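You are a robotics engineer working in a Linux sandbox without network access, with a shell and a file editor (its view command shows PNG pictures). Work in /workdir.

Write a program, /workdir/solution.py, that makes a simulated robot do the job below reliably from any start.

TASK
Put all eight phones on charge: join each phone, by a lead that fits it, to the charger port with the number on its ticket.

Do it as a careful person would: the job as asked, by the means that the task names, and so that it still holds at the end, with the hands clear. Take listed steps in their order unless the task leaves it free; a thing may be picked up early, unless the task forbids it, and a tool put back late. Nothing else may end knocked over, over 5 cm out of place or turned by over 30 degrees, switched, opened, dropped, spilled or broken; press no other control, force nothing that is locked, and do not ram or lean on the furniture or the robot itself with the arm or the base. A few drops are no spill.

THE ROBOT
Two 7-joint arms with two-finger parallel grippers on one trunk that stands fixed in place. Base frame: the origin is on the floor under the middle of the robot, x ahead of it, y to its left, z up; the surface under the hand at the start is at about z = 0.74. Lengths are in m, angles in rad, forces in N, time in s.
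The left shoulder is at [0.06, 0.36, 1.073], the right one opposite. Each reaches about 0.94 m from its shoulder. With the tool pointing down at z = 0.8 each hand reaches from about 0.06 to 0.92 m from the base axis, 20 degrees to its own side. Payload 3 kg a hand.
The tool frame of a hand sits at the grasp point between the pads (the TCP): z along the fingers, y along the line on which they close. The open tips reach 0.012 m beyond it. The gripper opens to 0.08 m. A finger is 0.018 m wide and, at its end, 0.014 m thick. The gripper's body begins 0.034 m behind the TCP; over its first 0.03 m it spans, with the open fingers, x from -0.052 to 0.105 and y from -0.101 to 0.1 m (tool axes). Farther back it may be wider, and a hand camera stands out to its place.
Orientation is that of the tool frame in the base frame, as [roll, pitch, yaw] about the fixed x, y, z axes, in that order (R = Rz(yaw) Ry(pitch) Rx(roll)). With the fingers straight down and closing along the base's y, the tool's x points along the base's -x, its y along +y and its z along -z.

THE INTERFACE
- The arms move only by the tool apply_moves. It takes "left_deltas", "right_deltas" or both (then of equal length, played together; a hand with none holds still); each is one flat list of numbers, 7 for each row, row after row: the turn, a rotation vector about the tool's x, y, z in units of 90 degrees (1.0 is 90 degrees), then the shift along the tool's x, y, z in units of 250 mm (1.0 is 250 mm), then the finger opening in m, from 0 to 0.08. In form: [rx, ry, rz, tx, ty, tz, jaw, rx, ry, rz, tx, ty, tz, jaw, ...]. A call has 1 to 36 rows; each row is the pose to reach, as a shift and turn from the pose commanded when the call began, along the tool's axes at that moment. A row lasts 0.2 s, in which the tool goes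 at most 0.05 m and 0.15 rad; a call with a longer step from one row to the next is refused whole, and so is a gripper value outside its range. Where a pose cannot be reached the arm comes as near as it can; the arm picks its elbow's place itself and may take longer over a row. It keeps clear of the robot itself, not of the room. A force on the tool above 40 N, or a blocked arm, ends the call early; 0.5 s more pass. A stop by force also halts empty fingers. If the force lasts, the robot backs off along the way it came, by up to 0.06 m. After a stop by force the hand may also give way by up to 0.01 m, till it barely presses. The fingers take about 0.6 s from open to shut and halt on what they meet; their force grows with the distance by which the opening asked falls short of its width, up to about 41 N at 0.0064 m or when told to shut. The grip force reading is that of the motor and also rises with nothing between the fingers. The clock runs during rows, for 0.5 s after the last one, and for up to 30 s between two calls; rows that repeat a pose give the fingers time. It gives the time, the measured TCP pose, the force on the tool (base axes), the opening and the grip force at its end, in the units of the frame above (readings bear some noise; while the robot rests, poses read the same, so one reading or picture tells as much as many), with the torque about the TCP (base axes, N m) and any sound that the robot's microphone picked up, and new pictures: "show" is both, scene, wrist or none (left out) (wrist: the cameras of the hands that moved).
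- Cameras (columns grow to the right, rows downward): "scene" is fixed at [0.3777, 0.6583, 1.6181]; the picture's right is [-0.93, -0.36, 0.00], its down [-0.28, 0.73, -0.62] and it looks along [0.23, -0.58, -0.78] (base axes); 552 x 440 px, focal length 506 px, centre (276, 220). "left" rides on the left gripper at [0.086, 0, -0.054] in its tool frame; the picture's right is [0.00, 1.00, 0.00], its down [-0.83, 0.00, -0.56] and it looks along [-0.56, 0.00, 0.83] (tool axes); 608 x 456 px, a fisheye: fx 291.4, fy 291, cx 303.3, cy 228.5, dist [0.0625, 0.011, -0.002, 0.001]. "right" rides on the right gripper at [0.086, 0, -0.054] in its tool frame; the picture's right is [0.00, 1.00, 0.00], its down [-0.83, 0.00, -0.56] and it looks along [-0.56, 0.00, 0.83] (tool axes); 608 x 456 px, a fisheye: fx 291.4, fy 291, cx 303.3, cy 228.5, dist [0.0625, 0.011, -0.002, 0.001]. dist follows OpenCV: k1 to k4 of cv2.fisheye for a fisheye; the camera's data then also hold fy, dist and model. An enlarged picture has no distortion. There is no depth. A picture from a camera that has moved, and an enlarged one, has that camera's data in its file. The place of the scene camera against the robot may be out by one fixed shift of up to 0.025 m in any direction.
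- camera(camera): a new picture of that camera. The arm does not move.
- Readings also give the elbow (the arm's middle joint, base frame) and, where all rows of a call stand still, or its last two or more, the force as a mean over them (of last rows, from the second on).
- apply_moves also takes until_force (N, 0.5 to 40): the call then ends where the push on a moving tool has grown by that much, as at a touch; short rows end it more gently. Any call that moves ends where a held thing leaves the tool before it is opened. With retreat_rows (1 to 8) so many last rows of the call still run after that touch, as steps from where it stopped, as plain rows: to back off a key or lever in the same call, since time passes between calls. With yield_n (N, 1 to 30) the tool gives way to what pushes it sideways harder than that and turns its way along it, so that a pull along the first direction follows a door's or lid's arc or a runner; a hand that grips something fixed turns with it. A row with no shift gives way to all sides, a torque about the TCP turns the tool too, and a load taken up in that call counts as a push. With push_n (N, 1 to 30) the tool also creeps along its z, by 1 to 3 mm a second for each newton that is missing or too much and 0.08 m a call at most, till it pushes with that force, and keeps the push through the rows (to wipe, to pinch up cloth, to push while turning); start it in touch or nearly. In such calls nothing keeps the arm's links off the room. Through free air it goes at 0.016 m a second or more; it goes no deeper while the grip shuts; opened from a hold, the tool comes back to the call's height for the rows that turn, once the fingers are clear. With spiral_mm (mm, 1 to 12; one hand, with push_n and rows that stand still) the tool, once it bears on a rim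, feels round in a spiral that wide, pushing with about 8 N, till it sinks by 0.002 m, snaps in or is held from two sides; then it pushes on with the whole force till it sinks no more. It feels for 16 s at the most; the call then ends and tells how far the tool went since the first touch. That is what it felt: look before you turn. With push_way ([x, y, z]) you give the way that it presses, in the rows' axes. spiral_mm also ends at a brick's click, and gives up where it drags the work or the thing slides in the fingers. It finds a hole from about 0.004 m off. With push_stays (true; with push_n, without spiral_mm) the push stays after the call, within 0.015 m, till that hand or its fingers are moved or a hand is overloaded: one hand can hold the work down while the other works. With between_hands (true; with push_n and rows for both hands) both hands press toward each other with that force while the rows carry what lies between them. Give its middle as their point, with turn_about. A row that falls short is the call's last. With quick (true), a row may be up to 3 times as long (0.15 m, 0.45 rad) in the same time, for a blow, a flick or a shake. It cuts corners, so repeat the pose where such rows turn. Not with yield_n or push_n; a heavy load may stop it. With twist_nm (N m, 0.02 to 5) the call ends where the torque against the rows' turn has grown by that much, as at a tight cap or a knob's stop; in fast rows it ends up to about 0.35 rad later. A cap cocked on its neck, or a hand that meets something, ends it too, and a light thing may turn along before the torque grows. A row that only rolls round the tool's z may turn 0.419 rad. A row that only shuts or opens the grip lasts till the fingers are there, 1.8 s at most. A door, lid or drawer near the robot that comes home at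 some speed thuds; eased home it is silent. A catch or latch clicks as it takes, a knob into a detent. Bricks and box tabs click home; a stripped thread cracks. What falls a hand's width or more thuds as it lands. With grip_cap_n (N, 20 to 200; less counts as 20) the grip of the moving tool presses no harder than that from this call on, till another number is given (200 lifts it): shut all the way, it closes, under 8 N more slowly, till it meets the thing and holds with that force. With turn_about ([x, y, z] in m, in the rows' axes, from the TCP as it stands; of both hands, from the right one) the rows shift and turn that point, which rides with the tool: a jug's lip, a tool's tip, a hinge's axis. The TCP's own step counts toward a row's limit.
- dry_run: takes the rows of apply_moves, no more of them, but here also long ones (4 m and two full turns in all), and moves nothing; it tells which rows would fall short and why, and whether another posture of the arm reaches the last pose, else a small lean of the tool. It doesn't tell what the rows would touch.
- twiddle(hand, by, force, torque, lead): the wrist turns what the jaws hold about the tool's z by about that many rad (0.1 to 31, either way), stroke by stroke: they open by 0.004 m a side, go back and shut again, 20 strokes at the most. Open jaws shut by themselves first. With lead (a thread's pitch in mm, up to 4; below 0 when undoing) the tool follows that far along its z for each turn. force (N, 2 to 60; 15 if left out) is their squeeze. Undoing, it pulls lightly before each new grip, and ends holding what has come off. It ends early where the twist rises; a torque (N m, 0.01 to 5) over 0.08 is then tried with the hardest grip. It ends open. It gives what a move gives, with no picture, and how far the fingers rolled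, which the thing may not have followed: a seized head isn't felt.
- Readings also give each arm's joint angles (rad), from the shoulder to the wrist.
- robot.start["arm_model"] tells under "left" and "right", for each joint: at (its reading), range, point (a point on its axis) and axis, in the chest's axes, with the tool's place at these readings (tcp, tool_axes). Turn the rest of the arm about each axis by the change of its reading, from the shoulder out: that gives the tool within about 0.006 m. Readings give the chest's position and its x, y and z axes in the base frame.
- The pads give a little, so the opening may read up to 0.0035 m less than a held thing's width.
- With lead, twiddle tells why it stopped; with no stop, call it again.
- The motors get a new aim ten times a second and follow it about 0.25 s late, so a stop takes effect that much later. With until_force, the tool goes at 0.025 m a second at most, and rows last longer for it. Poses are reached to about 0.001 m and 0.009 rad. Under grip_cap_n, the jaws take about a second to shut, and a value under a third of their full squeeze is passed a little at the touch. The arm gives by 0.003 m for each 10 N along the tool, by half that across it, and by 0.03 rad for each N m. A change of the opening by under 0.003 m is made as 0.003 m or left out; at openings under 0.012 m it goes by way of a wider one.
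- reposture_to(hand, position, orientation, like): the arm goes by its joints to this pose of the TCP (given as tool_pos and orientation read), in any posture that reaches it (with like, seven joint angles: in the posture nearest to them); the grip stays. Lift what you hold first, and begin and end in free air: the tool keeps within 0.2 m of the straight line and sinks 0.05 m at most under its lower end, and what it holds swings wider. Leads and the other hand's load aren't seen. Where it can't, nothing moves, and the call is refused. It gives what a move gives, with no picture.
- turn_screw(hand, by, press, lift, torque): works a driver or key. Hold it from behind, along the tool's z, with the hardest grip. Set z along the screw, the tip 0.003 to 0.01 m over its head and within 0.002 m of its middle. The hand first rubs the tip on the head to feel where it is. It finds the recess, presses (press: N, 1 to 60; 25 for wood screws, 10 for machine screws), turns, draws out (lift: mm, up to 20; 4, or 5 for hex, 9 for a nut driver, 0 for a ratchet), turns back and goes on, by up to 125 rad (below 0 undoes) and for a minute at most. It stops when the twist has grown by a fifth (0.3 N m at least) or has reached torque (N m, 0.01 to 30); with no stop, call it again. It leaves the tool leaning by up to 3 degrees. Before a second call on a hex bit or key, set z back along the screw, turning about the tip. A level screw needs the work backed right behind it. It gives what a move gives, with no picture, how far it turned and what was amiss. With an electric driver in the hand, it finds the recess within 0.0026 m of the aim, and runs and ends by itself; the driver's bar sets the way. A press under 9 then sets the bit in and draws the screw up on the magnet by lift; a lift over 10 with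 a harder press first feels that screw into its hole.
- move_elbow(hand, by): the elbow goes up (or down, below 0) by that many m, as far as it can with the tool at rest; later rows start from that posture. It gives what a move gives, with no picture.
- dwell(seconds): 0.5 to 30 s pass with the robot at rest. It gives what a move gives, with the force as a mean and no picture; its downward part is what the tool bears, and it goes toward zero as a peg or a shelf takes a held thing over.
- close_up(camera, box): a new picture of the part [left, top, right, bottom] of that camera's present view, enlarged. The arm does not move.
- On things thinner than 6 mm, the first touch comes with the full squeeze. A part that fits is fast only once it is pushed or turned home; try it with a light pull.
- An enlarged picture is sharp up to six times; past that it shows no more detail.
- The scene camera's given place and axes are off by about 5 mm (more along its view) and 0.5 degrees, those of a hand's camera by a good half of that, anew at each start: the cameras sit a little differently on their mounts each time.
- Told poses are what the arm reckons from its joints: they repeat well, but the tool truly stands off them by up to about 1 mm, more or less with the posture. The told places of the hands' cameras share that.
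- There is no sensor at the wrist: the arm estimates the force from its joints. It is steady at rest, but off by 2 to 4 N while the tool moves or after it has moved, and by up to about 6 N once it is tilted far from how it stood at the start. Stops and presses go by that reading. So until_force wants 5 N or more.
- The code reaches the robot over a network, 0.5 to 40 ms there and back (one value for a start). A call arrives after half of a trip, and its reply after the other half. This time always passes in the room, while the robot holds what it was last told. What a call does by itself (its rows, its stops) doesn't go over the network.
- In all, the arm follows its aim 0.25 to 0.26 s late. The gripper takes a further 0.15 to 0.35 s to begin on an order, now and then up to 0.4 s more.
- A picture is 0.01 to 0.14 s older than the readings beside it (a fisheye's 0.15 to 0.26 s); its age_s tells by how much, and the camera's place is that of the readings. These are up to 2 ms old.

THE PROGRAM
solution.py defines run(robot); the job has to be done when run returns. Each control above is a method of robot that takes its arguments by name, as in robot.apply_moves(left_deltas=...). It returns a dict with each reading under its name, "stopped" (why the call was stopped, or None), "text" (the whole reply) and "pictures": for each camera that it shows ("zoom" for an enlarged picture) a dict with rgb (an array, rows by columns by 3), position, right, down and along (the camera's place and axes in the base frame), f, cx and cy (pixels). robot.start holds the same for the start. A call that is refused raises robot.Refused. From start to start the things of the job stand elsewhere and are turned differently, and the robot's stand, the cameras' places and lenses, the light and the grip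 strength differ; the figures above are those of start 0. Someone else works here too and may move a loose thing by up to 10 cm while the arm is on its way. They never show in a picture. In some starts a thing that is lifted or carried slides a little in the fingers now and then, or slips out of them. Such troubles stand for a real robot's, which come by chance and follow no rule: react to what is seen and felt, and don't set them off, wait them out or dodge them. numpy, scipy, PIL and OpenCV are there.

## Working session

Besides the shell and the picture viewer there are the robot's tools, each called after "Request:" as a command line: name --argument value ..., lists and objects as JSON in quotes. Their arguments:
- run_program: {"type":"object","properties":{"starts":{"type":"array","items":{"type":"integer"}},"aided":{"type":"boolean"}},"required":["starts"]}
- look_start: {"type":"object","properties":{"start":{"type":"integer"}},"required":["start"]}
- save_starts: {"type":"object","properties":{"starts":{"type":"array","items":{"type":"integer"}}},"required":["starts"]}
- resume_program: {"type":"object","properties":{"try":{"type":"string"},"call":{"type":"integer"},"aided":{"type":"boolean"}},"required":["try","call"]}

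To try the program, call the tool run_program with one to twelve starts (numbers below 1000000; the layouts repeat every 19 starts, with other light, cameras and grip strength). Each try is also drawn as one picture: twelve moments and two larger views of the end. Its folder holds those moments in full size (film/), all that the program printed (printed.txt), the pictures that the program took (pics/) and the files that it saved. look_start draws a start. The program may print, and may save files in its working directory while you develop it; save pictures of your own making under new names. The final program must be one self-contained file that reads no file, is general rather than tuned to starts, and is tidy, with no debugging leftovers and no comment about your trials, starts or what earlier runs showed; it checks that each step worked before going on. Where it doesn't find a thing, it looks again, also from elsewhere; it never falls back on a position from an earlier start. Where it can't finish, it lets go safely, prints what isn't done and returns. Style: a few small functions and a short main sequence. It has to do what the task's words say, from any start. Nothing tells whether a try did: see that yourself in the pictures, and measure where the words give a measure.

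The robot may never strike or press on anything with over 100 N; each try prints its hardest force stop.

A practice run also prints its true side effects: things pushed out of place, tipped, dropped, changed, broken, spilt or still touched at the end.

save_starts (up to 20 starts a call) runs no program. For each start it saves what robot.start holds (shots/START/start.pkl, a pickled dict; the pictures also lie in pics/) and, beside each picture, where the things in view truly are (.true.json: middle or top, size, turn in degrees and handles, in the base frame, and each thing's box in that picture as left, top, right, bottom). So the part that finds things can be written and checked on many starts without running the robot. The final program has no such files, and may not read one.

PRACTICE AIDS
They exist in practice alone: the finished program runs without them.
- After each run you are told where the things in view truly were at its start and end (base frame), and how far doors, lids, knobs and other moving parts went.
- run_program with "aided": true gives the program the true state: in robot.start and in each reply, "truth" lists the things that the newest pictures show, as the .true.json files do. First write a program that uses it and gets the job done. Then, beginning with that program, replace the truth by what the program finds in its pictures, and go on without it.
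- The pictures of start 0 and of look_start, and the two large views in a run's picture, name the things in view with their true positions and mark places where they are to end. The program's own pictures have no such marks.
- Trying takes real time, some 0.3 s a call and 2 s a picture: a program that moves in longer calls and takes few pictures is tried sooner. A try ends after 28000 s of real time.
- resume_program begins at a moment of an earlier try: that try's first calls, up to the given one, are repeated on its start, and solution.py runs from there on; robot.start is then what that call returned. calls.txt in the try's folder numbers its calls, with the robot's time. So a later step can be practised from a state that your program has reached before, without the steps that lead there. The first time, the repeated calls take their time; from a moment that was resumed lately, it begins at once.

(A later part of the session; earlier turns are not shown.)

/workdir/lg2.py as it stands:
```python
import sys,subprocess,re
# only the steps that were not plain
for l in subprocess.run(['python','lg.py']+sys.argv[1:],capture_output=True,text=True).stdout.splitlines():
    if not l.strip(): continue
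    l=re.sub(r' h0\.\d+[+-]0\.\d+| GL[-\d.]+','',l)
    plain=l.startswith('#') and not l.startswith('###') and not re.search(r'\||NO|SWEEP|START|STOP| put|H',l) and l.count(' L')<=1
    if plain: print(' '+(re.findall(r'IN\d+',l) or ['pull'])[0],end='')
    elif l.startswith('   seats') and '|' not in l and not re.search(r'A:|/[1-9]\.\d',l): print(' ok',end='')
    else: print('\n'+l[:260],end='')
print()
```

View /workdir/view/t.png

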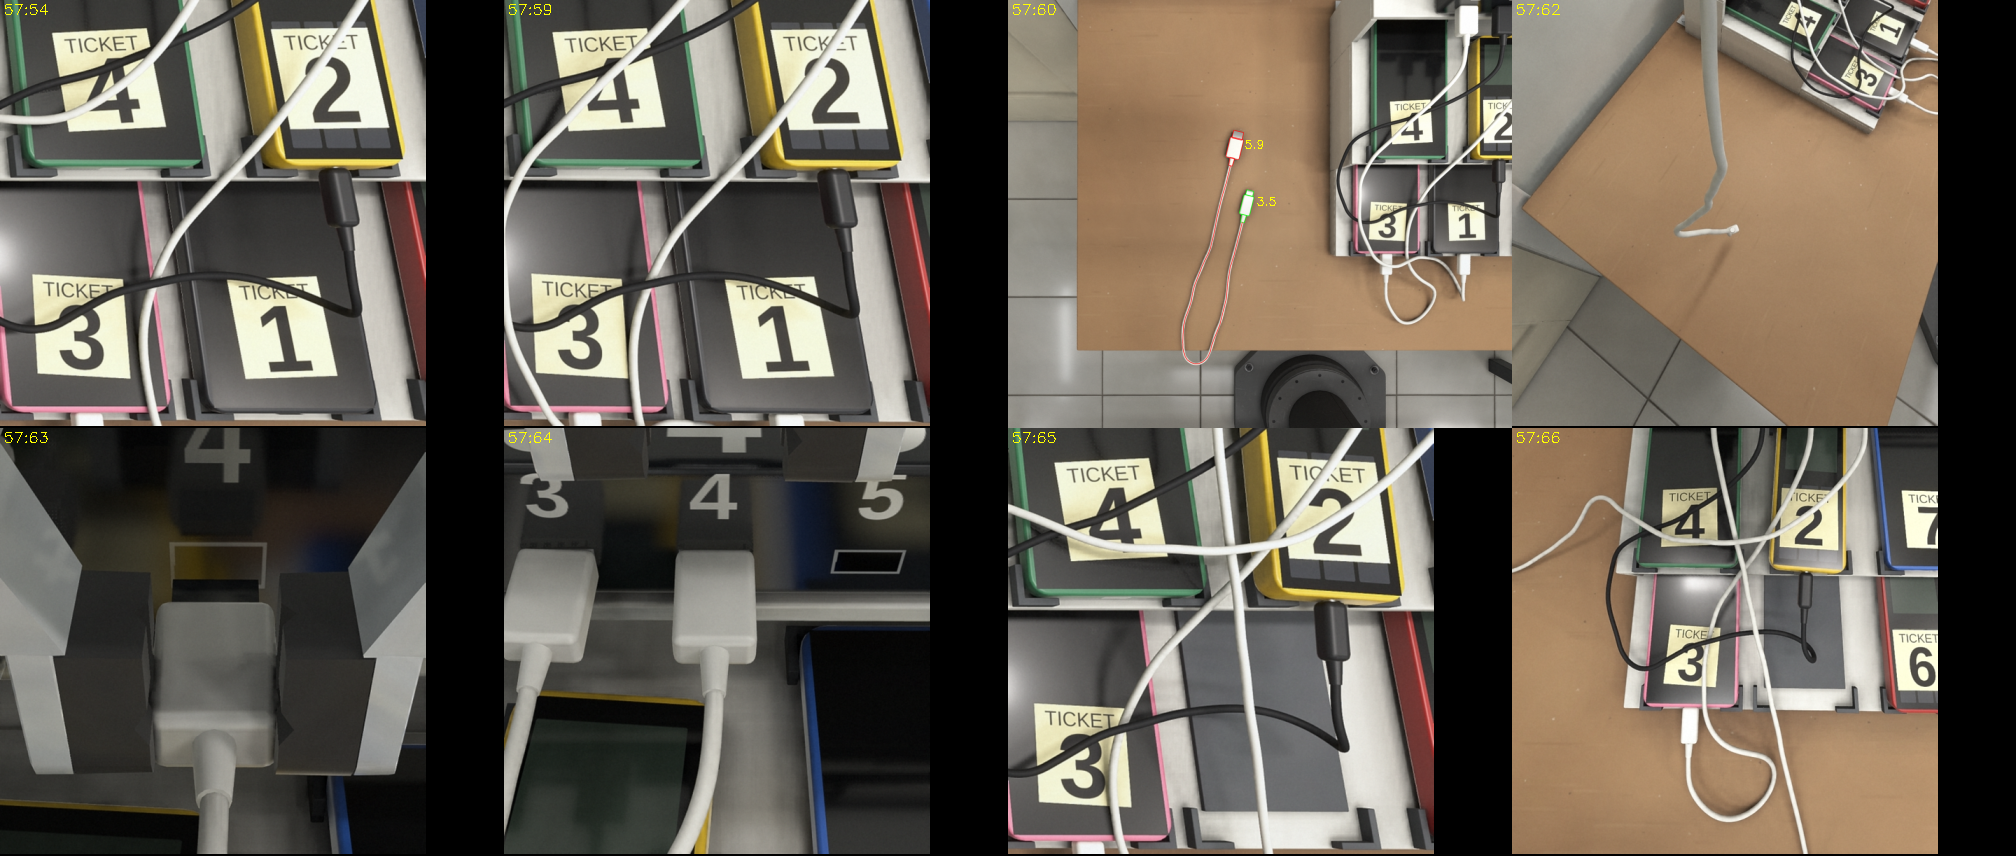

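View /workdir/view/u.png

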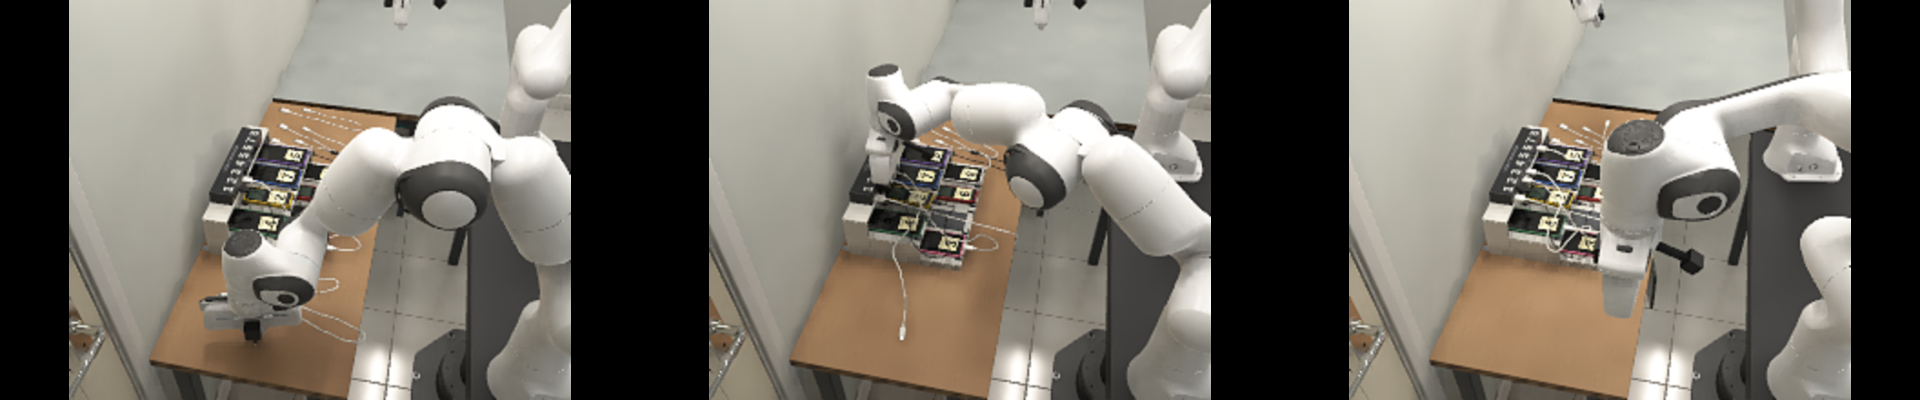

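```bash
cd /workdir; for s in 52 53 54 55 56 57; do echo -n "$s: "; grep '^== in' runs/089_start$s/out.txt | awk '{printf "%s%s@%s ", $3, ($4==0?"A":"p"), $5}'; echo; done; python lg2.py 089 | cut -c1-1500
```

```text
52: 2A@120 2p@162 3A@210 3p@254 1A@304 1p@345 4A@417 4p@455 7A@535 7p@575 8A@624 8p@695 6A@778 6p@871 5A@942 5p@980 
53: 2A@126 2p@195 3A@259 3p@302 1A@351 1p@393 4A@467 4p@507 7A@576 7p@646 8A@697 8p@768 6A@845 6p@888 5A@1074 5p@1113 
54: 2A@123 2A@177 2p@259 3A@313 3p@357 1A@411 1p@452 4A@526 4p@566 7A@635 7p@710 8A@760 8p@832 5A@881 5p@922 6A@1002 6p@1043 
55: 2A@122 2p@164 3A@215 3p@257 1A@306 1p@346 4A@420 4p@502 7A@569 7p@610 8A@661 8p@731 7A@833 7A@901 7A@968 7p@1020 6A@1115 6p@1156 5A@1233 5p@1273 
56: 2A@123 2p@168 3A@220 3p@263 1A@313 1p@370 4A@443 4p@483 7A@551 7p@624 8A@674 8p@749 6A@861 6p@903 5A@953 5p@993 
57: 3A@124 3A@225 3p@338 2A@387 2p@429 1A@478 1p@520 4A@569 4p@623 7A@693 7p@766 8A@853 8p@925 6A@1007 6p@1048 5A@1098 5p@1139 

##### 089_start52 IN20 IN21 IN30 IN31 IN10 IN11 pull IN40 IN41 ok ok IN70 IN71 IN80
#88 t627 AC,A*C!,Ar GRIP(0.09,-0.40,-1.55) C r1.56 w6.0 H hw6.0 rw11.0 #92 L0.4 y0.5 s2.9 IN81
#95 t700 AC,Ar GRIP(0.09,-0.24,-0.59) A sk2.4 s0.59 w26.4 | again 14.9 put IN60 pull
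#107 t806 AC,A*r GRIP(0.22,-0.38,-2.88) r sk3.1 s0.28 w8.6 put IN61 pull IN50 IN51 ok
   seats 2p:.57/.73/-.5 3p:.71/.75/-.5 1p:.86/.90/.5 4p:.83/.79/-.5 | All eight phones are on charge.
##### 089_start53 IN20 pull IN21 ok IN30 IN31 IN10 IN11 pull IN40 IN41 ok IN70
#83 t579 AC,AC,A*C,Ar GRIP(0.10,-0.40,-1.52) C r0.10 w11.4 H hw6.5 rw11.0 #87 L-1.2 y0.8 s3.9 IN71 IN80
#96 t701 AC,A*C,Ar GRIP(0.09,-0.41,-1.57) C r0.36 w12.2 H hw8.7 rw11.0 #100 L0.6 y0.6 s3.1 IN81 pull IN60
#112 t849 AC,A*r GRIP(0.10,-0.40,-1.59) r r0.61 s0.36 w12.2 #114 L-0.0 y0.6 s3.7 NO24:11.6 IN61 pull
#120 t918 AC GRIP(0.15,-0.30,0.94) A w15.2 #123 L-3.0 y0.2 s2.3 NO24:8.1 NO33:10.5 #125 L-4.6 y0.2 H hw7.2 rw15.2 #128 L-3.8 y0.4 s12.5 NO24:14. #130 L-4.0 y0.1 | the A plug for ticket 5 did not snap in put IN50 IN51
   seats 7p:.82/.74/.0 8p:.80/.84/.0 6A:.58 6p:.49/.69/.5 5p:.80/.81/-.5
   seats 2p:.58/.75/.0 3p:.77/.75/.0 1p:.84/.91/.0 4p:.79/.78/.0 | All eight phones are on charge.
##### 089_start54 IN20
#15 t126 AC,AC,AC,A*- START | fetch back [True, False] pw15.1 | !! 141.2 left [0.1836 0.0801 0.1441] None ['heard: pop'] | upended [ 0.01 -0.    0.  ] [0.349, -0.222, -0.194, 2.264, 1.733, 1.052, -2.079] #18 L0.0 y-0.1 s3.3 IN20 ok pull IN21 IN30 IN31 IN10 IN11 pull IN40 IN41 ok IN70
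#86 t639 AC,AC,A*C!,Ar GRIP(0.09,-0.39,-1.71) C r-1.44 w6.1 H hw6.1 rw11.0 #90 L-2.0 y0.4 s4.4 IN71 IN80
#99 t763 AC,A*C!,Ar GRIP(0.09,-0.41,-1.49) C r-1.57 w6.1 H hw6.1 rw11.0 #103 L-0.2 y-0.1 s2.8 IN81 IN50 IN51 pull IN60 IN61
   tickets [0.85 0.49 0.84 0.86] [(8, 0.65, ([ 0.088,  0.005,  0.066, -0.027, -0.086, -0.008]))] ok
   seats 2p:.48/.81/.0 3p:.69/.73/-.5 1p:.85/.93/-.5 4p:.74/.75/-1.0 | All eight phones are on charge.
##### 089_start55 IN20 IN21 IN30 IN31 IN10 IN11 pull IN40
#51 t424 A*C GRIP(0.09,0.30,2.61) C sk-3.2 w11.1 put ok IN41 ok IN70 IN71 IN80
#101 t665 AC,A*C!,Ar GRIP(0.09,-0.40,-1.46) C r1.57 w5.9 H hw5.9 rw11.1 | !! 716.8 right [-0.0347 -0.1169  0.0562] None ['heard: pop'] #105 L0.6 y-0.5 s2.3 IN81
   tickets [0.27 0.77 0.91 0.9 ] [(7, 0.97, ([-0.006,  0.004,  0.002, -0.034,  0.019,  0.056]))] | PUT BACK 7 [-0.0061  0.0038  0.002  -0.0339  0.0186  0.0561] True pw0.0 | the C plug for ticket 7 has come out | PUT BACK 7 [-0.0061  0.0038  0.002  -0.0339  0.0 ok
#117 t784 AC,A*-,Ar START | fetch back [True, False] pw15.2 | !! 798.9 right [ 0.1834 -0.0797  0.1434] None ['heard: pop'] | upended [0.01 0.   0.  ] [-0.328, -0.194, 0.079, 2.243, 1.573, 1.438, -2.049] #120 L-1.2 y-0.7 s2.7 IN70 ok
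#127 t850 AC,A*-,Ar START | fetch back [True, False] pw15.2 | !! 864.9 right [ 0.1829 -0.0805  0.1443] None ['heard: pop'] | upended [ 0.   -0.   -0.01] [-0.291, -0.187, 0.044, 2.236, 1.564, 1.442, -2.042] #130 L-0.8 y-0.7 s3.5 IN70 ok
#137 t917 AC,A*C,Ar START(0.05,-0.20,-1.19) | fetch back [True, False] pw15.2 | !! 933.4 right [ 0.1833 -0.0799  0.1437] None ['heard: pop'] | upended [ 0. -0. -0.] [-0.244, -0.19, 0.002, 2.241, 1.564, 1.429, -2.044] #140 L-0.6 y-0.8 s3. IN70 ok IN71 pull ok IN60 IN61
#173 t1161 AC GRIP(0.14,-0.29,0.05) A sk0.7 w15.2 put IN50 IN51 ok
   seats 2p:.54/.74/.0 3p:.73/.77/-1.0 1p:.86/.93/.0 4p:.77/.79/.0 | All eight phones are on charge.
##### 089_start56 IN20 IN21 IN30 IN31 IN10
#37 t317 AC,A*C GRIP(0.10,0.41,1.93) C sk-0.1 low1.5 w10.8 #39 L-1.8 y0.4 s-0.9 NO24:0.4 #41 L1.8 y0.8 SWEEP s0.6 IN11 pull IN40 IN41
   seats 2p:.58/.73/-.5 3p:.74/.77/-.5 1p:.89/.87/1.0 4p:.80/.87/-.5 IN70
#79 t554 AC,AC,A*C!,Ar GRIP(0.09,-0.40,-1.69) C r-1.36 w6.2 H hw6.2 rw11.0 #83 L-0.8 y0.5 s2.2 IN71 IN80
#92 t677 AC,A*C!,Ar GRIP(0.09,-0.40,-1.53) C r-1.57 w6.2 H hw6.2 rw11.0 #96 L0.4 y0.1 s3.2 IN81 pull pull IN60 IN61 IN50 IN51
   tickets [0.75 0.47 0.88 0.78] [(8, 0.67, ([-0.006,  0.085,  0.029,  0.04 , -0.134, -0.162]))] ok
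   seats 2p:.55/.76/-.5 3p:.72/.78/-.5 1p:.85/.87/.5 4p:.83/.90/-1.0 | All eight phones are on charge.
##### 089_start57 IN30 pull
#18 t153 AC,AC,A*C!,Ar PULL(0.12,0.36,1.95) c19 0.17,0.26>0.00,0.24 cw0.0 | no grip on the cable alone
#21 t175 AC,AC,A*C!,Ar START(0.12,0.36,1.95) | fetch back [True, False] pw15.3 | !! 190.6 left [0.183  0.0483 0.1447] None ['heard: pop'] | upended [ 0.   -0.01  0.  ] [-0.084, -0.075, -0.019, 2.115, 1.627, 1.302, -2.03] #24 L-0.2 y0.4 s3.4 IN30 ok pull
#31 t266 AC,AC,A*C!,Ar GRIP(0.11,0.36,1.7) C r-1.57 p-0.11 w6.2 H hw6.2 rw11.2 #35 L0.8 y0.9 s2.9 IN31 IN20 IN21 IN10 IN11
#60 t525 AC GRIP(0.12,0.30,-0.24) A w15.3 | !! 555.3 left [0.1723 0.0148 0.1704] None ['heard: thud'] #63 L-0.4 y0.4 s2.9 IN40
   tickets [ 0.44  0.8  -0.05  0.74] [(2, 0.88, ([-0.001,  0.003,  0.002, -0.059, -0.032,  0.032])), (1, 0.49, ([-0.021, -0.003, -0.011, -1.616, -0.056,  0.273]))]
   seats 2p:.30/.45/-.5 3p:.88/.90/-.5 1p:.03/.15/3.5 IN41
   tickets [ 0.46  0.71 -0.06  0.71] [(2, 0.84, ([-0.001,  0.002,  0.001, -0.058, -0.034,  0.049])), (1, 0.49, ([-0.021, -0.004, -0.011, -1.626, -0.106,  0.248]))]
   seats 2p:.27/.47/-.5 3p:.86/.89/-.5 1p:.03/.15/3.5 4p:.77/.76/-.5 IN70
#102 t697 AC,AC,A*C,Ar GRIP(0.09,-0.40,-1.59) C r0.16 w11.9 H hw6.2 rw11.2 #106 L-1.4 y0.7 s3.5 IN71 pull IN80
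#118 t857 AC,A*C,Ar GRIP(0.08,-0.40,-1.78) C r0.55 w12.5 H hw6.2 rw11.2 #122 L-0.8 y-0.7 s5. IN81 pull IN60 IN61 IN50 IN51 ok
   tickets [ 0.49  0.7  -0.05  0.76] [(2, 0.84, ([-0.001,  0.002,  0.002, -0.059, -0.04 ,  0.048])), (1, 0.49, ([-0.021, -0.005, -0.011, -1.627, -0.143,  0.26 ]))]
   seats 2p:.22/.44/-.5 3p:.86/.90/.0 1p:.04/.15/4.0 4p:.79/.73/-.5 | All eight phones are on charge.
```

```bash
cd /workdir; cat src/b_rack.py src/b_ticket.py src/e_plan.py
```

```text
# ---------------------------------------------------------------- the rack

# Rack frame: origin on the table under the middle of the lower row of phone ports, x into the ports.
SLOTS = np.array([[x, y, z] for x, z in ((0.0, 0.024), (0.1, 0.074)) for y in (0.132, 0.044, -0.044, -0.132)])
TICKET_AT = np.array([0.0365, 0.0, 0.0115])     # from a slot's floor under the port
PORT_HEIGHTS = {'C': 0.0053, 'round': 0.0077}   # over a slot's floor
PLAIN = 0.6                                     # how plainly an empty port shows at least
PORT_SIZES = {'C': (0.0099, 0.0037), 'round': (0.0069, 0.0069), 'A': (0.0127, 0.0052)}
CHARGER_PORTS = np.array([[0.222, 0.112 - 0.032 * i, 0.136] for i in range(8)])
Ticket = namedtuple('Ticket', 'number middle face')
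DIGITS = """
..###..  .#####.  .#####.  ...###.  .#####.  ..####.  #######  .#####.
#####..  ###.###  ###.###  ...###.  ###....  .##.###  ....###  ###.###
#..##..  ##...##  .#...##  ..####.  ##.....  ##.....  ....##.  ##...##
...##..  ....###  ....##.  .##.##.  ######.  ##.##..  ....##.  .##.##.
...##..  ...###.  ..####.  .#..##.  ###.###  #######  ...##..  .#####.
...##..  ..###..  .....##  ##..##.  .....##  ##...##  ..##...  ##...##
...##..  .##....  ##...##  #######  .....##  ##...##  ..##...  ##...##
..###..  #######  ###.###  ....##.  ###.###  .##.###  ..##...  ###.###
#######  #######  .#####.  ....##.  .#####.  ..####.  .###...  .#####.
"""


def ticket_colour(rgb):
    """High on the pale yellow of a ticket."""
    pale = np.minimum(rgb[..., 0], rgb[..., 1])
    return pale * np.clip((pale - rgb[..., 2]) / (0.12 * pale + 1) + 0.3, 0.2, 1) * np.clip(rgb[..., 2] / (0.5 * pale + 1), 0, 1)


def find_rack(view):
    """The rack's origin and yaw, roughly, from the two rows of tickets; None if they don't show."""
    step = 0.003
    xs, ys = np.arange(0.2, 0.95, step), np.arange(-0.55, 0.55, step)
    tickets = SLOTS + TICKET_AT
    maps = {}
    for z in set(tickets[:, 2]):
        grid = plane([0, 0, TABLE_Z + z], [1, 0, 0], [0, 1, 0], xs, ys)
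        colour = ticket_colour(view.sample(grid)) * view.sees(grid)
        maps[z] = np.sqrt(np.maximum(cv2.blur(colour, (13, 13)) - cv2.blur(colour, (21, 21)), 0))
    best = (0, None, None)
    for yaw in span(0.3, 0.03):
        total = sum(ndimage.shift(maps[z], -(turn(yaw) @ [x, y, 0])[:2] / step, order=0) for x, y, z in tickets)
        if total.max() > best[0]:
            row, col = peak(total)
            best = (total.max(), np.array([xs[0] + row * step, ys[0] + col * step, TABLE_Z]), yaw)
    return best


def ticket_corners(view, middle):
    """The corners of the ticket near middle, on the level of middle; None if it isn't plainly seen."""
    step = 0.0005
    grid = plane(middle, [1, 0, 0], [0, 1, 0], span(0.04, step), span(0.04, step))
    colour = ticket_colour(view.sample(grid))
    paper = colour > 0.6 * np.percentile(colour[50:110, 50:110], 80)
    labels, _ = ndimage.label(ndimage.binary_opening(ndimage.binary_fill_holes(paper), iterations=5))
    if not labels[80, 80]:
        return None
    box = cv2.boxPoints(cv2.minAreaRect(np.argwhere(labels == labels[80, 80]).astype(np.float32)))
    lines, offsets = [], span(4, 0.25)
    for a, b in zip(box, np.roll(box, -1, 0)):
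        out = np.array([b[1] - a[1], a[0] - b[0]]) / np.linalg.norm(b - a)
        out *= np.sign(out @ (a - box.mean(0)))
        strip = plane(a, b - a, out, np.linspace(0.1, 0.9, 30), offsets)
        drop = -np.gradient(ndimage.map_coordinates(colour, strip.transpose(2, 0, 1), order=1), axis=1)
        drop = np.maximum(drop - 0.4 * drop.max(1, keepdims=True), 0) + 1e-9
        edge = strip[:, len(offsets) // 2] + np.outer(drop @ offsets / drop.sum(1), out)
        dx, dy, x, y = cv2.fitLine(edge.astype(np.float32), cv2.DIST_HUBER, 0.3, 0.01, 0.01).ravel()
        lines.append([-dy, dx, dy * x - dx * y])
    crossings = np.cross(lines, np.roll(lines, -1, 0))
    local = (crossings[:, :2] / crossings[:, 2:] - 80) * step
    local = local[np.argsort(np.arctan2(*(local - local.mean(0)).T[::-1]))]
    corners = middle + np.c_[local, np.zeros(4)]
    sides = np.linalg.norm(local - np.roll(local, 1, 0), axis=1)
    return corners if np.all(abs(sides - 0.0415) < 0.004) and view.sees(corners, 3).all() else None


def fit_mounts(sightings):
    """Both cameras' mount errors and the tickets' corners, from (hand, view, ticket, corners) sightings."""
    hand, ticket = (np.array([s[i] for s in sightings]) for i in (0, 2))
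    pos, axes = np.array([s[1].told_pos for s in sightings]), np.array([s[1].told_axes for s in sightings])
    rays = np.array([(s[3] - s[1].pos) @ s[1].axes for s in sightings])
    rays /= np.linalg.norm(rays, axis=2, keepdims=True)

    def misses(x):
        errors, corners = x[:12].reshape(2, 6), x[12:].reshape(8, 4, 3)
        local = (corners[ticket] - pos[:, None]) @ axes - errors[hand, None, :3]
        local = local @ Rotation.from_rotvec(errors[:, 3:]).as_matrix()[hand]
        return np.r_[np.cross(rays, local).ravel(), 0.03 * x[:12]]

    guess = [np.median([s[3] for s in sightings if s[2] == i], axis=0) for i in range(8)]
    fit = least_squares(misses, np.r_[np.zeros(12), np.ravel(guess)], loss='soft_l1', f_scale=0.0002, x_scale=0.001)
    return fit.x[:12].reshape(2, 6), fit.x[12:].reshape(8, 4, 3)


def glyph(ink):
    """The largest mark in a picture, cut out and scaled for comparing."""
    labels, _ = ndimage.label(ink)
    rows, cols = np.nonzero(labels == np.argmax(np.bincount(labels[labels > 0])))
    mark = np.float32(ink[rows.min():rows.max() + 1, cols.min():cols.max() + 1])
    mark = cv2.GaussianBlur(cv2.resize(mark, (16, 24), interpolation=cv2.INTER_AREA), (0, 0), 1.0)
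    return ((mark - mark.mean()) / np.linalg.norm(mark - mark.mean())).ravel()


def ticket_glyph(view, corners):
    up, left = (corners[1] + corners[2]) / 2 - corners.mean(0), (corners[2] + corners[3]) / 2 - corners.mean(0)
    grey = view.sample(plane(corners.mean(0), -up, -left, np.linspace(-0.55, 0.92, 74), span(0.7, 0.02))).mean(-1)
    return glyph(grey < np.mean(np.percentile(grey, [5, 90])))


def read_tickets(glyphs):
    """The numbers 1 to 8, shared out among the tickets' glyphs by their likeness."""
    drawn = np.array([[c == '#' for c in row] for row in DIGITS.split()]).reshape(9, 8, 7)
    digits = [glyph(np.kron(drawn[:, n], np.ones((4, 4))) > 0) for n in range(8)]
    return linear_sum_assignment(np.array(glyphs) @ np.array(digits).T, maximize=True)[1] + 1


def find_port(view, guess, name):
    """The middle of a port of this kind near guess, by its bright rim, and how plainly it shows."""
    step, within, (width, height) = 0.0001, 0.0025, PORT_SIZES[name]
    face = np.log(view.sample(plane(guess, UP, [0, 1, 0], *[span(0.009 + within, step)] * 2)).min(-1) + 15)
    y, z = np.meshgrid(span(0.009, step), span(0.009, step))
    beside, above = abs(y) - width / 2, abs(z) - height / 2
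    outside = np.hypot(y, z) - width / 2 if name == 'round' else np.maximum(beside, above)
    score = 1
    for side in ((beside > above) & (y > 0), (beside > above) & (y < 0), (beside <= above) & (z > 0), (beside <= above) & (z < 0)):
        bands = [np.float32(side * np.exp(-0.5 * ((outside - at) / 0.00018) ** 2)) for at in (-0.0004, 0.0003, 0.001)]
        inner, rim, outer = (cv2.matchTemplate(face, band / band.sum(), cv2.TM_CCORR) for band in bands)
        score = score * (np.maximum(rim - inner, 0) + np.maximum(rim - outer, 0)) ** 0.25
    row, col = peak(score) * step - within
    return guess + [0, col, row], score.max()


def park(arm):
    """Take the hand up and out to its own side."""
    place = ([0.42, arm.side * 0.45, 1.1] - arm.origin) @ arm.frame
    arm.rise(place[2] - 0.1)
    arm.move(place, arm.frame.T @ tool_axes())


def locate_rack(arms):
    """Find the rack from above and make it the arms' frame."""
    left, right = arms
    park(right)
    for x, y, z in ((0.48, 0.0, 1.12), (0.42, 0.08, 1.2), (0.54, -0.05, 1.2)):
        left.move(np.array([x, y, z]), tool_axes(0, -0.15), rest=1)
        score, origin, yaw = find_rack(left.look([[0.33, 0.32, 0.78], [0.33, -0.38, 0.78], [0.8, 0.32, 0.8], [0.8, -0.38, 0.8]]))
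        if score > 30:
            for arm in arms:
                arm.use_frame(origin, turn(yaw))
            return
    raise Failed('the rack of phones was not found')


def sight_tickets(arm):
    """Look at the tickets from several sides; gives (hand, view, ticket, corners) for each one plainly seen."""
    sightings = []
    for x, y, z, yaw, pitch, roll in ((0.08, 0.04, 0.24, 0, 0, 0), (0.06, 0.04, 0.22, -1.1, 0, 0), (0.06, 0.04, 0.22, 0, 0, 0.35),
                                      (0.06, 0, 0.22, 1, 0, 0), (0.03, 0.1, 0.17, 0, 0.2, 0), (0.06, 0.1, 0.2, 0, -0.25, -0.3)):
        arm.move(np.array([x, arm.side * y, z]), tool_axes(arm.side * yaw, pitch, arm.side * roll), rest=2)
        view = arm.look(SLOTS + TICKET_AT, 0.03)
        for ticket, middle in enumerate(SLOTS + TICKET_AT):
            corners = ticket_corners(view, middle)
            if corners is not None:
                sightings.append((int(arm.side < 0), view, ticket, corners))
    park(arm)
    return sightings


def calibrate(arms):
    """Set both cameras and the rack's frame right by the tickets; gives each slot's ticket."""
    sightings = sight_tickets(arms[0]) + sight_tickets(arms[1])
    if len({ticket for _, _, ticket, _ in sightings}) < 8:
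        raise Failed('not all eight tickets were seen')
    errors, corners = fit_mounts(sightings)
    middles = corners.mean(1)
    skew = np.polyfit(middles[:, 1], (middles - SLOTS)[:, 0], 1)[0]
    offset = (middles - (SLOTS + TICKET_AT) @ turn(-skew).T).mean(0) * [1, 1, 0]
    for arm, error in zip(arms, errors):
        arm.mount_error = error
        arm.use_frame(arm.origin + arm.frame @ offset, arm.frame @ turn(-skew))
    looks = [[(view, seen) for _, view, i, seen in sightings if i == ticket] for ticket in range(8)]
    numbers = read_tickets([np.mean([ticket_glyph(*look) for look in own], axis=0) for own in looks])
    faces = [np.median([ticket_face(view, seen.mean(0)) for view, seen in own], axis=0) for own in looks]
    return list(map(Ticket, numbers.tolist(), (middles - offset) @ turn(-skew), faces))


def sharpened(grey, sigma):
    """A picture without its glare and shade."""
    return grey - cv2.GaussianBlur(grey, (0, 0), sigma)


def ticket_face(view, pose):
    """How a ticket with this pose (middle, yaw, pitch, roll) looks from straight above."""
    return sharpened(view.sample(plane(pose[:3], *turn(*pose[3:]).T[:2], *[span(0.025, 0.001)] * 2))[..., 1], 8)


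def likeness(views, face, pose):
    """Up to 1: how plainly pictures show a ticket with this face at this pose."""
    return np.mean([np.sum(seen * face) / (np.linalg.norm(seen) * np.linalg.norm(face) + 1)
                    for seen in (ticket_face(view, pose) for view in views)])


def find_ticket(views, face, side, others):
    """The likeness and pose of the ticket with this face, on one side of the rack and away from the others' places."""
    step, starts, units = 0.002, [], np.array([0.002, 0.002, 0.004, 0.08, 0.15, 0.15])
    faces = {yaw: cv2.resize(ndimage.rotate(face, np.degrees(yaw), reshape=False), (25, 25), interpolation=cv2.INTER_AREA)
             for yaw in np.arange(-18, 18) * np.pi / 18}
    for z in np.arange(0.01, 0.11, 0.005):
        grid = plane([0.05, 0.11 * side, z], [1, 0, 0], [0, 1, 0], *[span(0.156, step)] * 2)
        maps, middles = [sharpened(view.sample(grid)[..., 1], 4) * view.sees(grid) for view in views], grid[12:-12, 12:-12]
        free = np.all([np.linalg.norm(middles - other, axis=-1) > 0.012 for other in others], axis=0)
        for yaw, turned in faces.items():
            score = free * sum(cv2.matchTemplate(layer, turned, cv2.TM_CCOEFF_NORMED) for layer in maps)
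            starts.append((score.max(), [*middles.reshape(-1, 3)[score.argmax()], yaw, 0, 0]))
    poses = [start + units * minimize(lambda x: -likeness(views, face, start + x * units), np.zeros(6), method='Nelder-Mead',
                                      options={'initial_simplex': np.eye(7, 6) - 1 / 7, 'xatol': 0.02, 'fatol': 9}).x
             for _, start in sorted(starts)[-8:]]
    return max(((likeness(views, face, pose) * (np.linalg.norm(others - pose[:3], axis=1).min() > 0.008), pose) for pose in poses),
               key=lambda find: find[0])

# ---------------------------------------------------------------- where the hand can grip

# What stands in the hand's way, each as (front, least and most distance from the rack's middle line, top).
OBSTACLES = [(-0.04, -1, 0.14, 0.04), (-0.003, -1, 0.186, 0.04),    # the lower row's plugs and step
             (0.06, -1, 0.14, 0.09), (0.097, -1, 0.186, 0.09),      # the upper row's
             (0.185, -1, 0.186, 0.2),                               # the charger with its plugs
             (0.325, -1, 9, 9), (0.278, 0.5, 9, 9)]                 # the wall, and the door frame beyond the table
GRIPPER = np.array([a + 1j * b for a in (-0.026, 0.026) for b in span(0.102, 0.0085)]
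                   + [a + 1j * b for a in np.linspace(-0.105, 0.052, 18) for b in (-0.017, 0.017)])
FINGERS = np.array([a + 1j * b for a in span(0.009, 0.0045) for b in span(0.028, 0.007)])
GRIP_AT = -0.007    # where the fingers take a plug, from the middle of its body: its front stays free for the other hand
Grip = namedtuple('Grip', 'cost length place yaw opening')      # on a cable, at this length from a plug
Pull = namedtuple('Pull', 'cost grip goal yaw')


def hand_fits(arm, places, yaws, height=FINGER_TIP, margin=0.005):
    """Whether the upright hand can stand at this height over these places, turned to these yaws."""
    places, yaws = np.asarray(places), wrap(np.asarray(yaws))
    fits = (abs(places - arm.shoulder) > NEAR) & (arm.side * yaws > -2.7) & (arm.side * yaws < 1.9)
    for outline, bottom in ((GRIPPER, height + 0.034), (FINGERS, height - FINGER_TIP)):
        points = places[..., None] + np.exp(1j * yaws)[..., None] * outline
        x, y = points.real + margin, abs(points.imag) - margin
        for front, inner, outer, top in OBSTACLES:
            fits = fits & ~((x > front) & (y > inner) & (y < outer) & (top > bottom)).any(-1)
    return fits


def grip_yaw(arm, place, heading, most=0.72):
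    """The yaw at which the hand can close on a thing that lies along heading: at most so far askew, or facing about."""
    ways = sorted(product((0, np.pi), span(most, 0.08)), key=lambda way: abs(way[1]) + 0.16 * way[0])
    yaws = wrap(heading + np.sum(ways, axis=1))
    return next(iter(yaws[hand_fits(arm, place, yaws)]), None)


class Table:
    """What lies on an arm's side of the rack. Anchors are the plugged-in ends of leads whose other end is still loose."""

    def __init__(self, arm, scene, anchors, shades, former, tried):
        self.arm, self.scene, self.tried, sights = arm, scene, tried, scene.sights()
        self.plugs = [sight[0] for sight in sights if sight[0].score > 1.9]
        self.leads = find_leads(scene, sights + [[anchor] for anchor in anchors], former, shades)

    def crowded(self, plug):
        """Whether another plug lies where the fingers would go."""
        others = [flat(p.pos) + np.exp(1j * p.heading) * (a + 0.5j * b * p.kind.width) for p in self.plugs
                  for a in span(0.018, 0.006) for b in (-1, 1) if np.linalg.norm(p.pos - plug.pos) > 0.007]
        others = (np.array(others) - flat(plug.pos)) * np.exp(-1j * plug.heading)
        return np.any((abs(others.real - GRIP_AT) < 0.011) & (abs(others.imag) < plug.kind.width / 2 + 0.017))

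    def clutter(self, path, plugs):
        """A map of what lies on the table, apart from this stretch of cable and these plugs."""
        own = np.zeros(self.scene.light.shape, np.uint8)
        bodies = [(plug.pos + np.outer([-0.012, 0.014], plug.axes[:, 0]), 0.024) for plug in plugs if plug]
        for points, width in [(spot(path), 0.008)] + bodies:
            cv2.polylines(own, [np.int32((points[:, :2] - self.scene.low)[:, ::-1] / Map.step)], False, 1, round(width / Map.step))
        return np.float32(np.where(on_table(self.scene.grid), self.scene.covered * (1 - own), 0))

    def crowding(self, path, plugs):
        """A map of how bad each place is to leave a plug at."""
        clutter, grid = self.clutter(path, plugs), self.scene.grid
        near = cv2.GaussianBlur(cv2.resize(clutter, None, fx=0.25, fy=0.25, interpolation=cv2.INTER_AREA), (0, 0), 7)
        return (25 * cv2.resize(near, clutter.shape[::-1])
                + 10 * ~on_table(grid, 0.012) + 2 * ~on_table(grid, 0.035) + 0.5 * ~on_table(grid, 0.06))

    def tries(self, place):
        """How often the fingers have gone for this place since the last plug went in."""
        return sum(abs(place - other) < 0.012 for other in self.tried)

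    def hindrance(self, clutter, place, yaw, half):
        """From 0 to 20: how much clutter lies where the fingers would close, up to so far to each side of a place."""
        pads = np.add.outer(span(0.011, 0.001), 1j * span(half, 0.001))
        return min(0.3 * self.scene.at(clutter, spot(place + pads * np.exp(1j * yaw))).sum(), 20)

    def awkward(self, lead):
        """From 0 to 1.5: how hard it is to get hold of a lead's charger end."""
        plug = lead.plugs[0]
        if not plug or self.crowded(plug) or grip_yaw(self.arm, flat(plug.pos), plug.heading, 0.48) is None:
            return 1.5
        clutter = self.clutter(flat(spine(lead, STRIDE))[:20], [plug])
        return 0.06 * self.hindrance(clutter, flat(plug.pos + GRIP_AT * plug.axes[:, 0]), plug.heading, 0.024)

    def cable_grips(self, lead, end):
        """Where the fingers can take a lead's cable; the nearer to this end the better."""
        path, other, grips = flat(spine(lead, STRIDE))[::1 - 2 * end], lead.plugs[1 - end], []
        clutter = self.clutter(path, lead.plugs)
        finished = np.min([self.clutter(flat(spine(loose, STRIDE)), loose.plugs) for loose in self.leads], axis=0)
        for i in range(10, min(len(path) - (10 if other else 3), 26 if other and other.phone else 99), 2):
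            place, heading = path[i], wrap(2 * np.angle(path[i + 2] - path[i - 2])) / 2
            yaw = grip_yaw(self.arm, place, heading, 0.96)
            if yaw is not None and on_table(spot(place), 0.01):
                slant = abs(np.tan(yaw - heading))
                opening = max(0.015, 0.006 + 0.02 * slant)
                own = (np.r_[path[:i - 6], path[i + 7:]] - place) * np.exp(-1j * yaw)
                cost = self.hindrance(clutter, place, yaw, opening / 2 + 0.0145) + 3 * slant + 8 * self.tries(place)
                cost += 90 * (self.hindrance(finished, place, yaw, opening / 2 + 0.004) > 4)
                cost += 10 * np.any((abs(own.real) < 0.011) & (abs(own.imag) < opening / 2 + 0.0155))
                grips.append(Grip(cost + 8 * i * STRIDE, i * STRIDE - 0.009, place, yaw, opening))
        return grips

    def faults(self, plug, length, goals, crowding):
        """How badly a plug will lie once its cable, held at this length from it, is pulled to each of the goals."""
        away = flat(plug.pos) - goals
        places = np.where(abs(away) > length, goals + away * length / abs(away), flat(plug.pos))
        headings = plug.heading + wrap(np.angle(away) - plug.heading) * ramp(abs(away) - length, 0, 0.04)
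        return (self.scene.at(crowding, spot(places)) + 6 * ~hand_fits(self.arm, places, headings)
                + 2 * ~hand_fits(self.arm, places, headings, margin=0.025))

    def plan_pull(self, lead, end):
        """How to pull a lead by its cable so that the plug at this end comes to lie free; None if there is no way."""
        plug, other, pulls = lead.plugs[end], lead.plugs[1 - end], []
        path, goals = flat(spine(lead, STRIDE))[::1 - 2 * end], self.places(-0.08, 0.24, 0.2, 0.46, 0.02)
        crowdings = [self.crowding(path[:30], [plug]), self.crowding(path, lead.plugs)]
        for grip in self.cable_grips(lead, end):
            cost, length, place, yaw, _ = grip
            twist = wrap(np.angle((flat(plug.pos) - goals) / (flat(plug.pos) - place)))
            yaws = yaw + np.clip(twist, -0.9, 0.9)
            cost += 6 * abs(goals - place) + 3 * ramp(abs(twist), 0.9, 1.6) + self.faults(plug, length, goals, crowdings[length > 0.13])
            cost += 99 * (abs(flat(plug.pos) - goals) < length + 0.025) + 99 * (abs(twist) > 1.6)
            for share in (0.33, 0.67, 1):
                cost += 99 * ~hand_fits(self.arm, place + share * (goals - place), yaw + share * (yaws - yaw))
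            if other and other.phone:
                cost += 99 * (abs(goals - flat(other.phone.ports[0])) > LEAD_LENGTH - length - 0.025)
            pulls.append(Pull(cost.min(), grip, goals[cost.argmin()], yaws[cost.argmin()]))
        return min((pull for pull in pulls if pull.cost < 90), key=lambda pull: pull.cost, default=None)

    def places(self, front, back, inner, outer, step):
        """A grid of places on this side of the table."""
        return np.add.outer(np.arange(front, back + step / 2, step), 1j * self.arm.side * np.arange(inner, outer + step / 2, step)).ravel()

    def free_place(self, lead, yaw, port=None):
        """A free place to lay an end of this lead at, where the hand fits at this yaw, and within the cable's reach of a port."""
        places = self.places(0.02, 0.16, 0.33, 0.39, 0.01)
        cost = self.scene.at(self.crowding(flat(spine(lead, STRIDE)), lead.plugs), spot(places))
        cost += 6 * abs(places - 0.1 - 0.38j * self.arm.side) + 99 * ~hand_fits(self.arm, places, yaw, margin=0.025)
        if port is not None:
            cost += 50 * ramp(abs(places - flat(port)), 0.38, 0.48)
        return places[np.argmin(cost + [0.5 * self.tries(place) for place in places])]
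```

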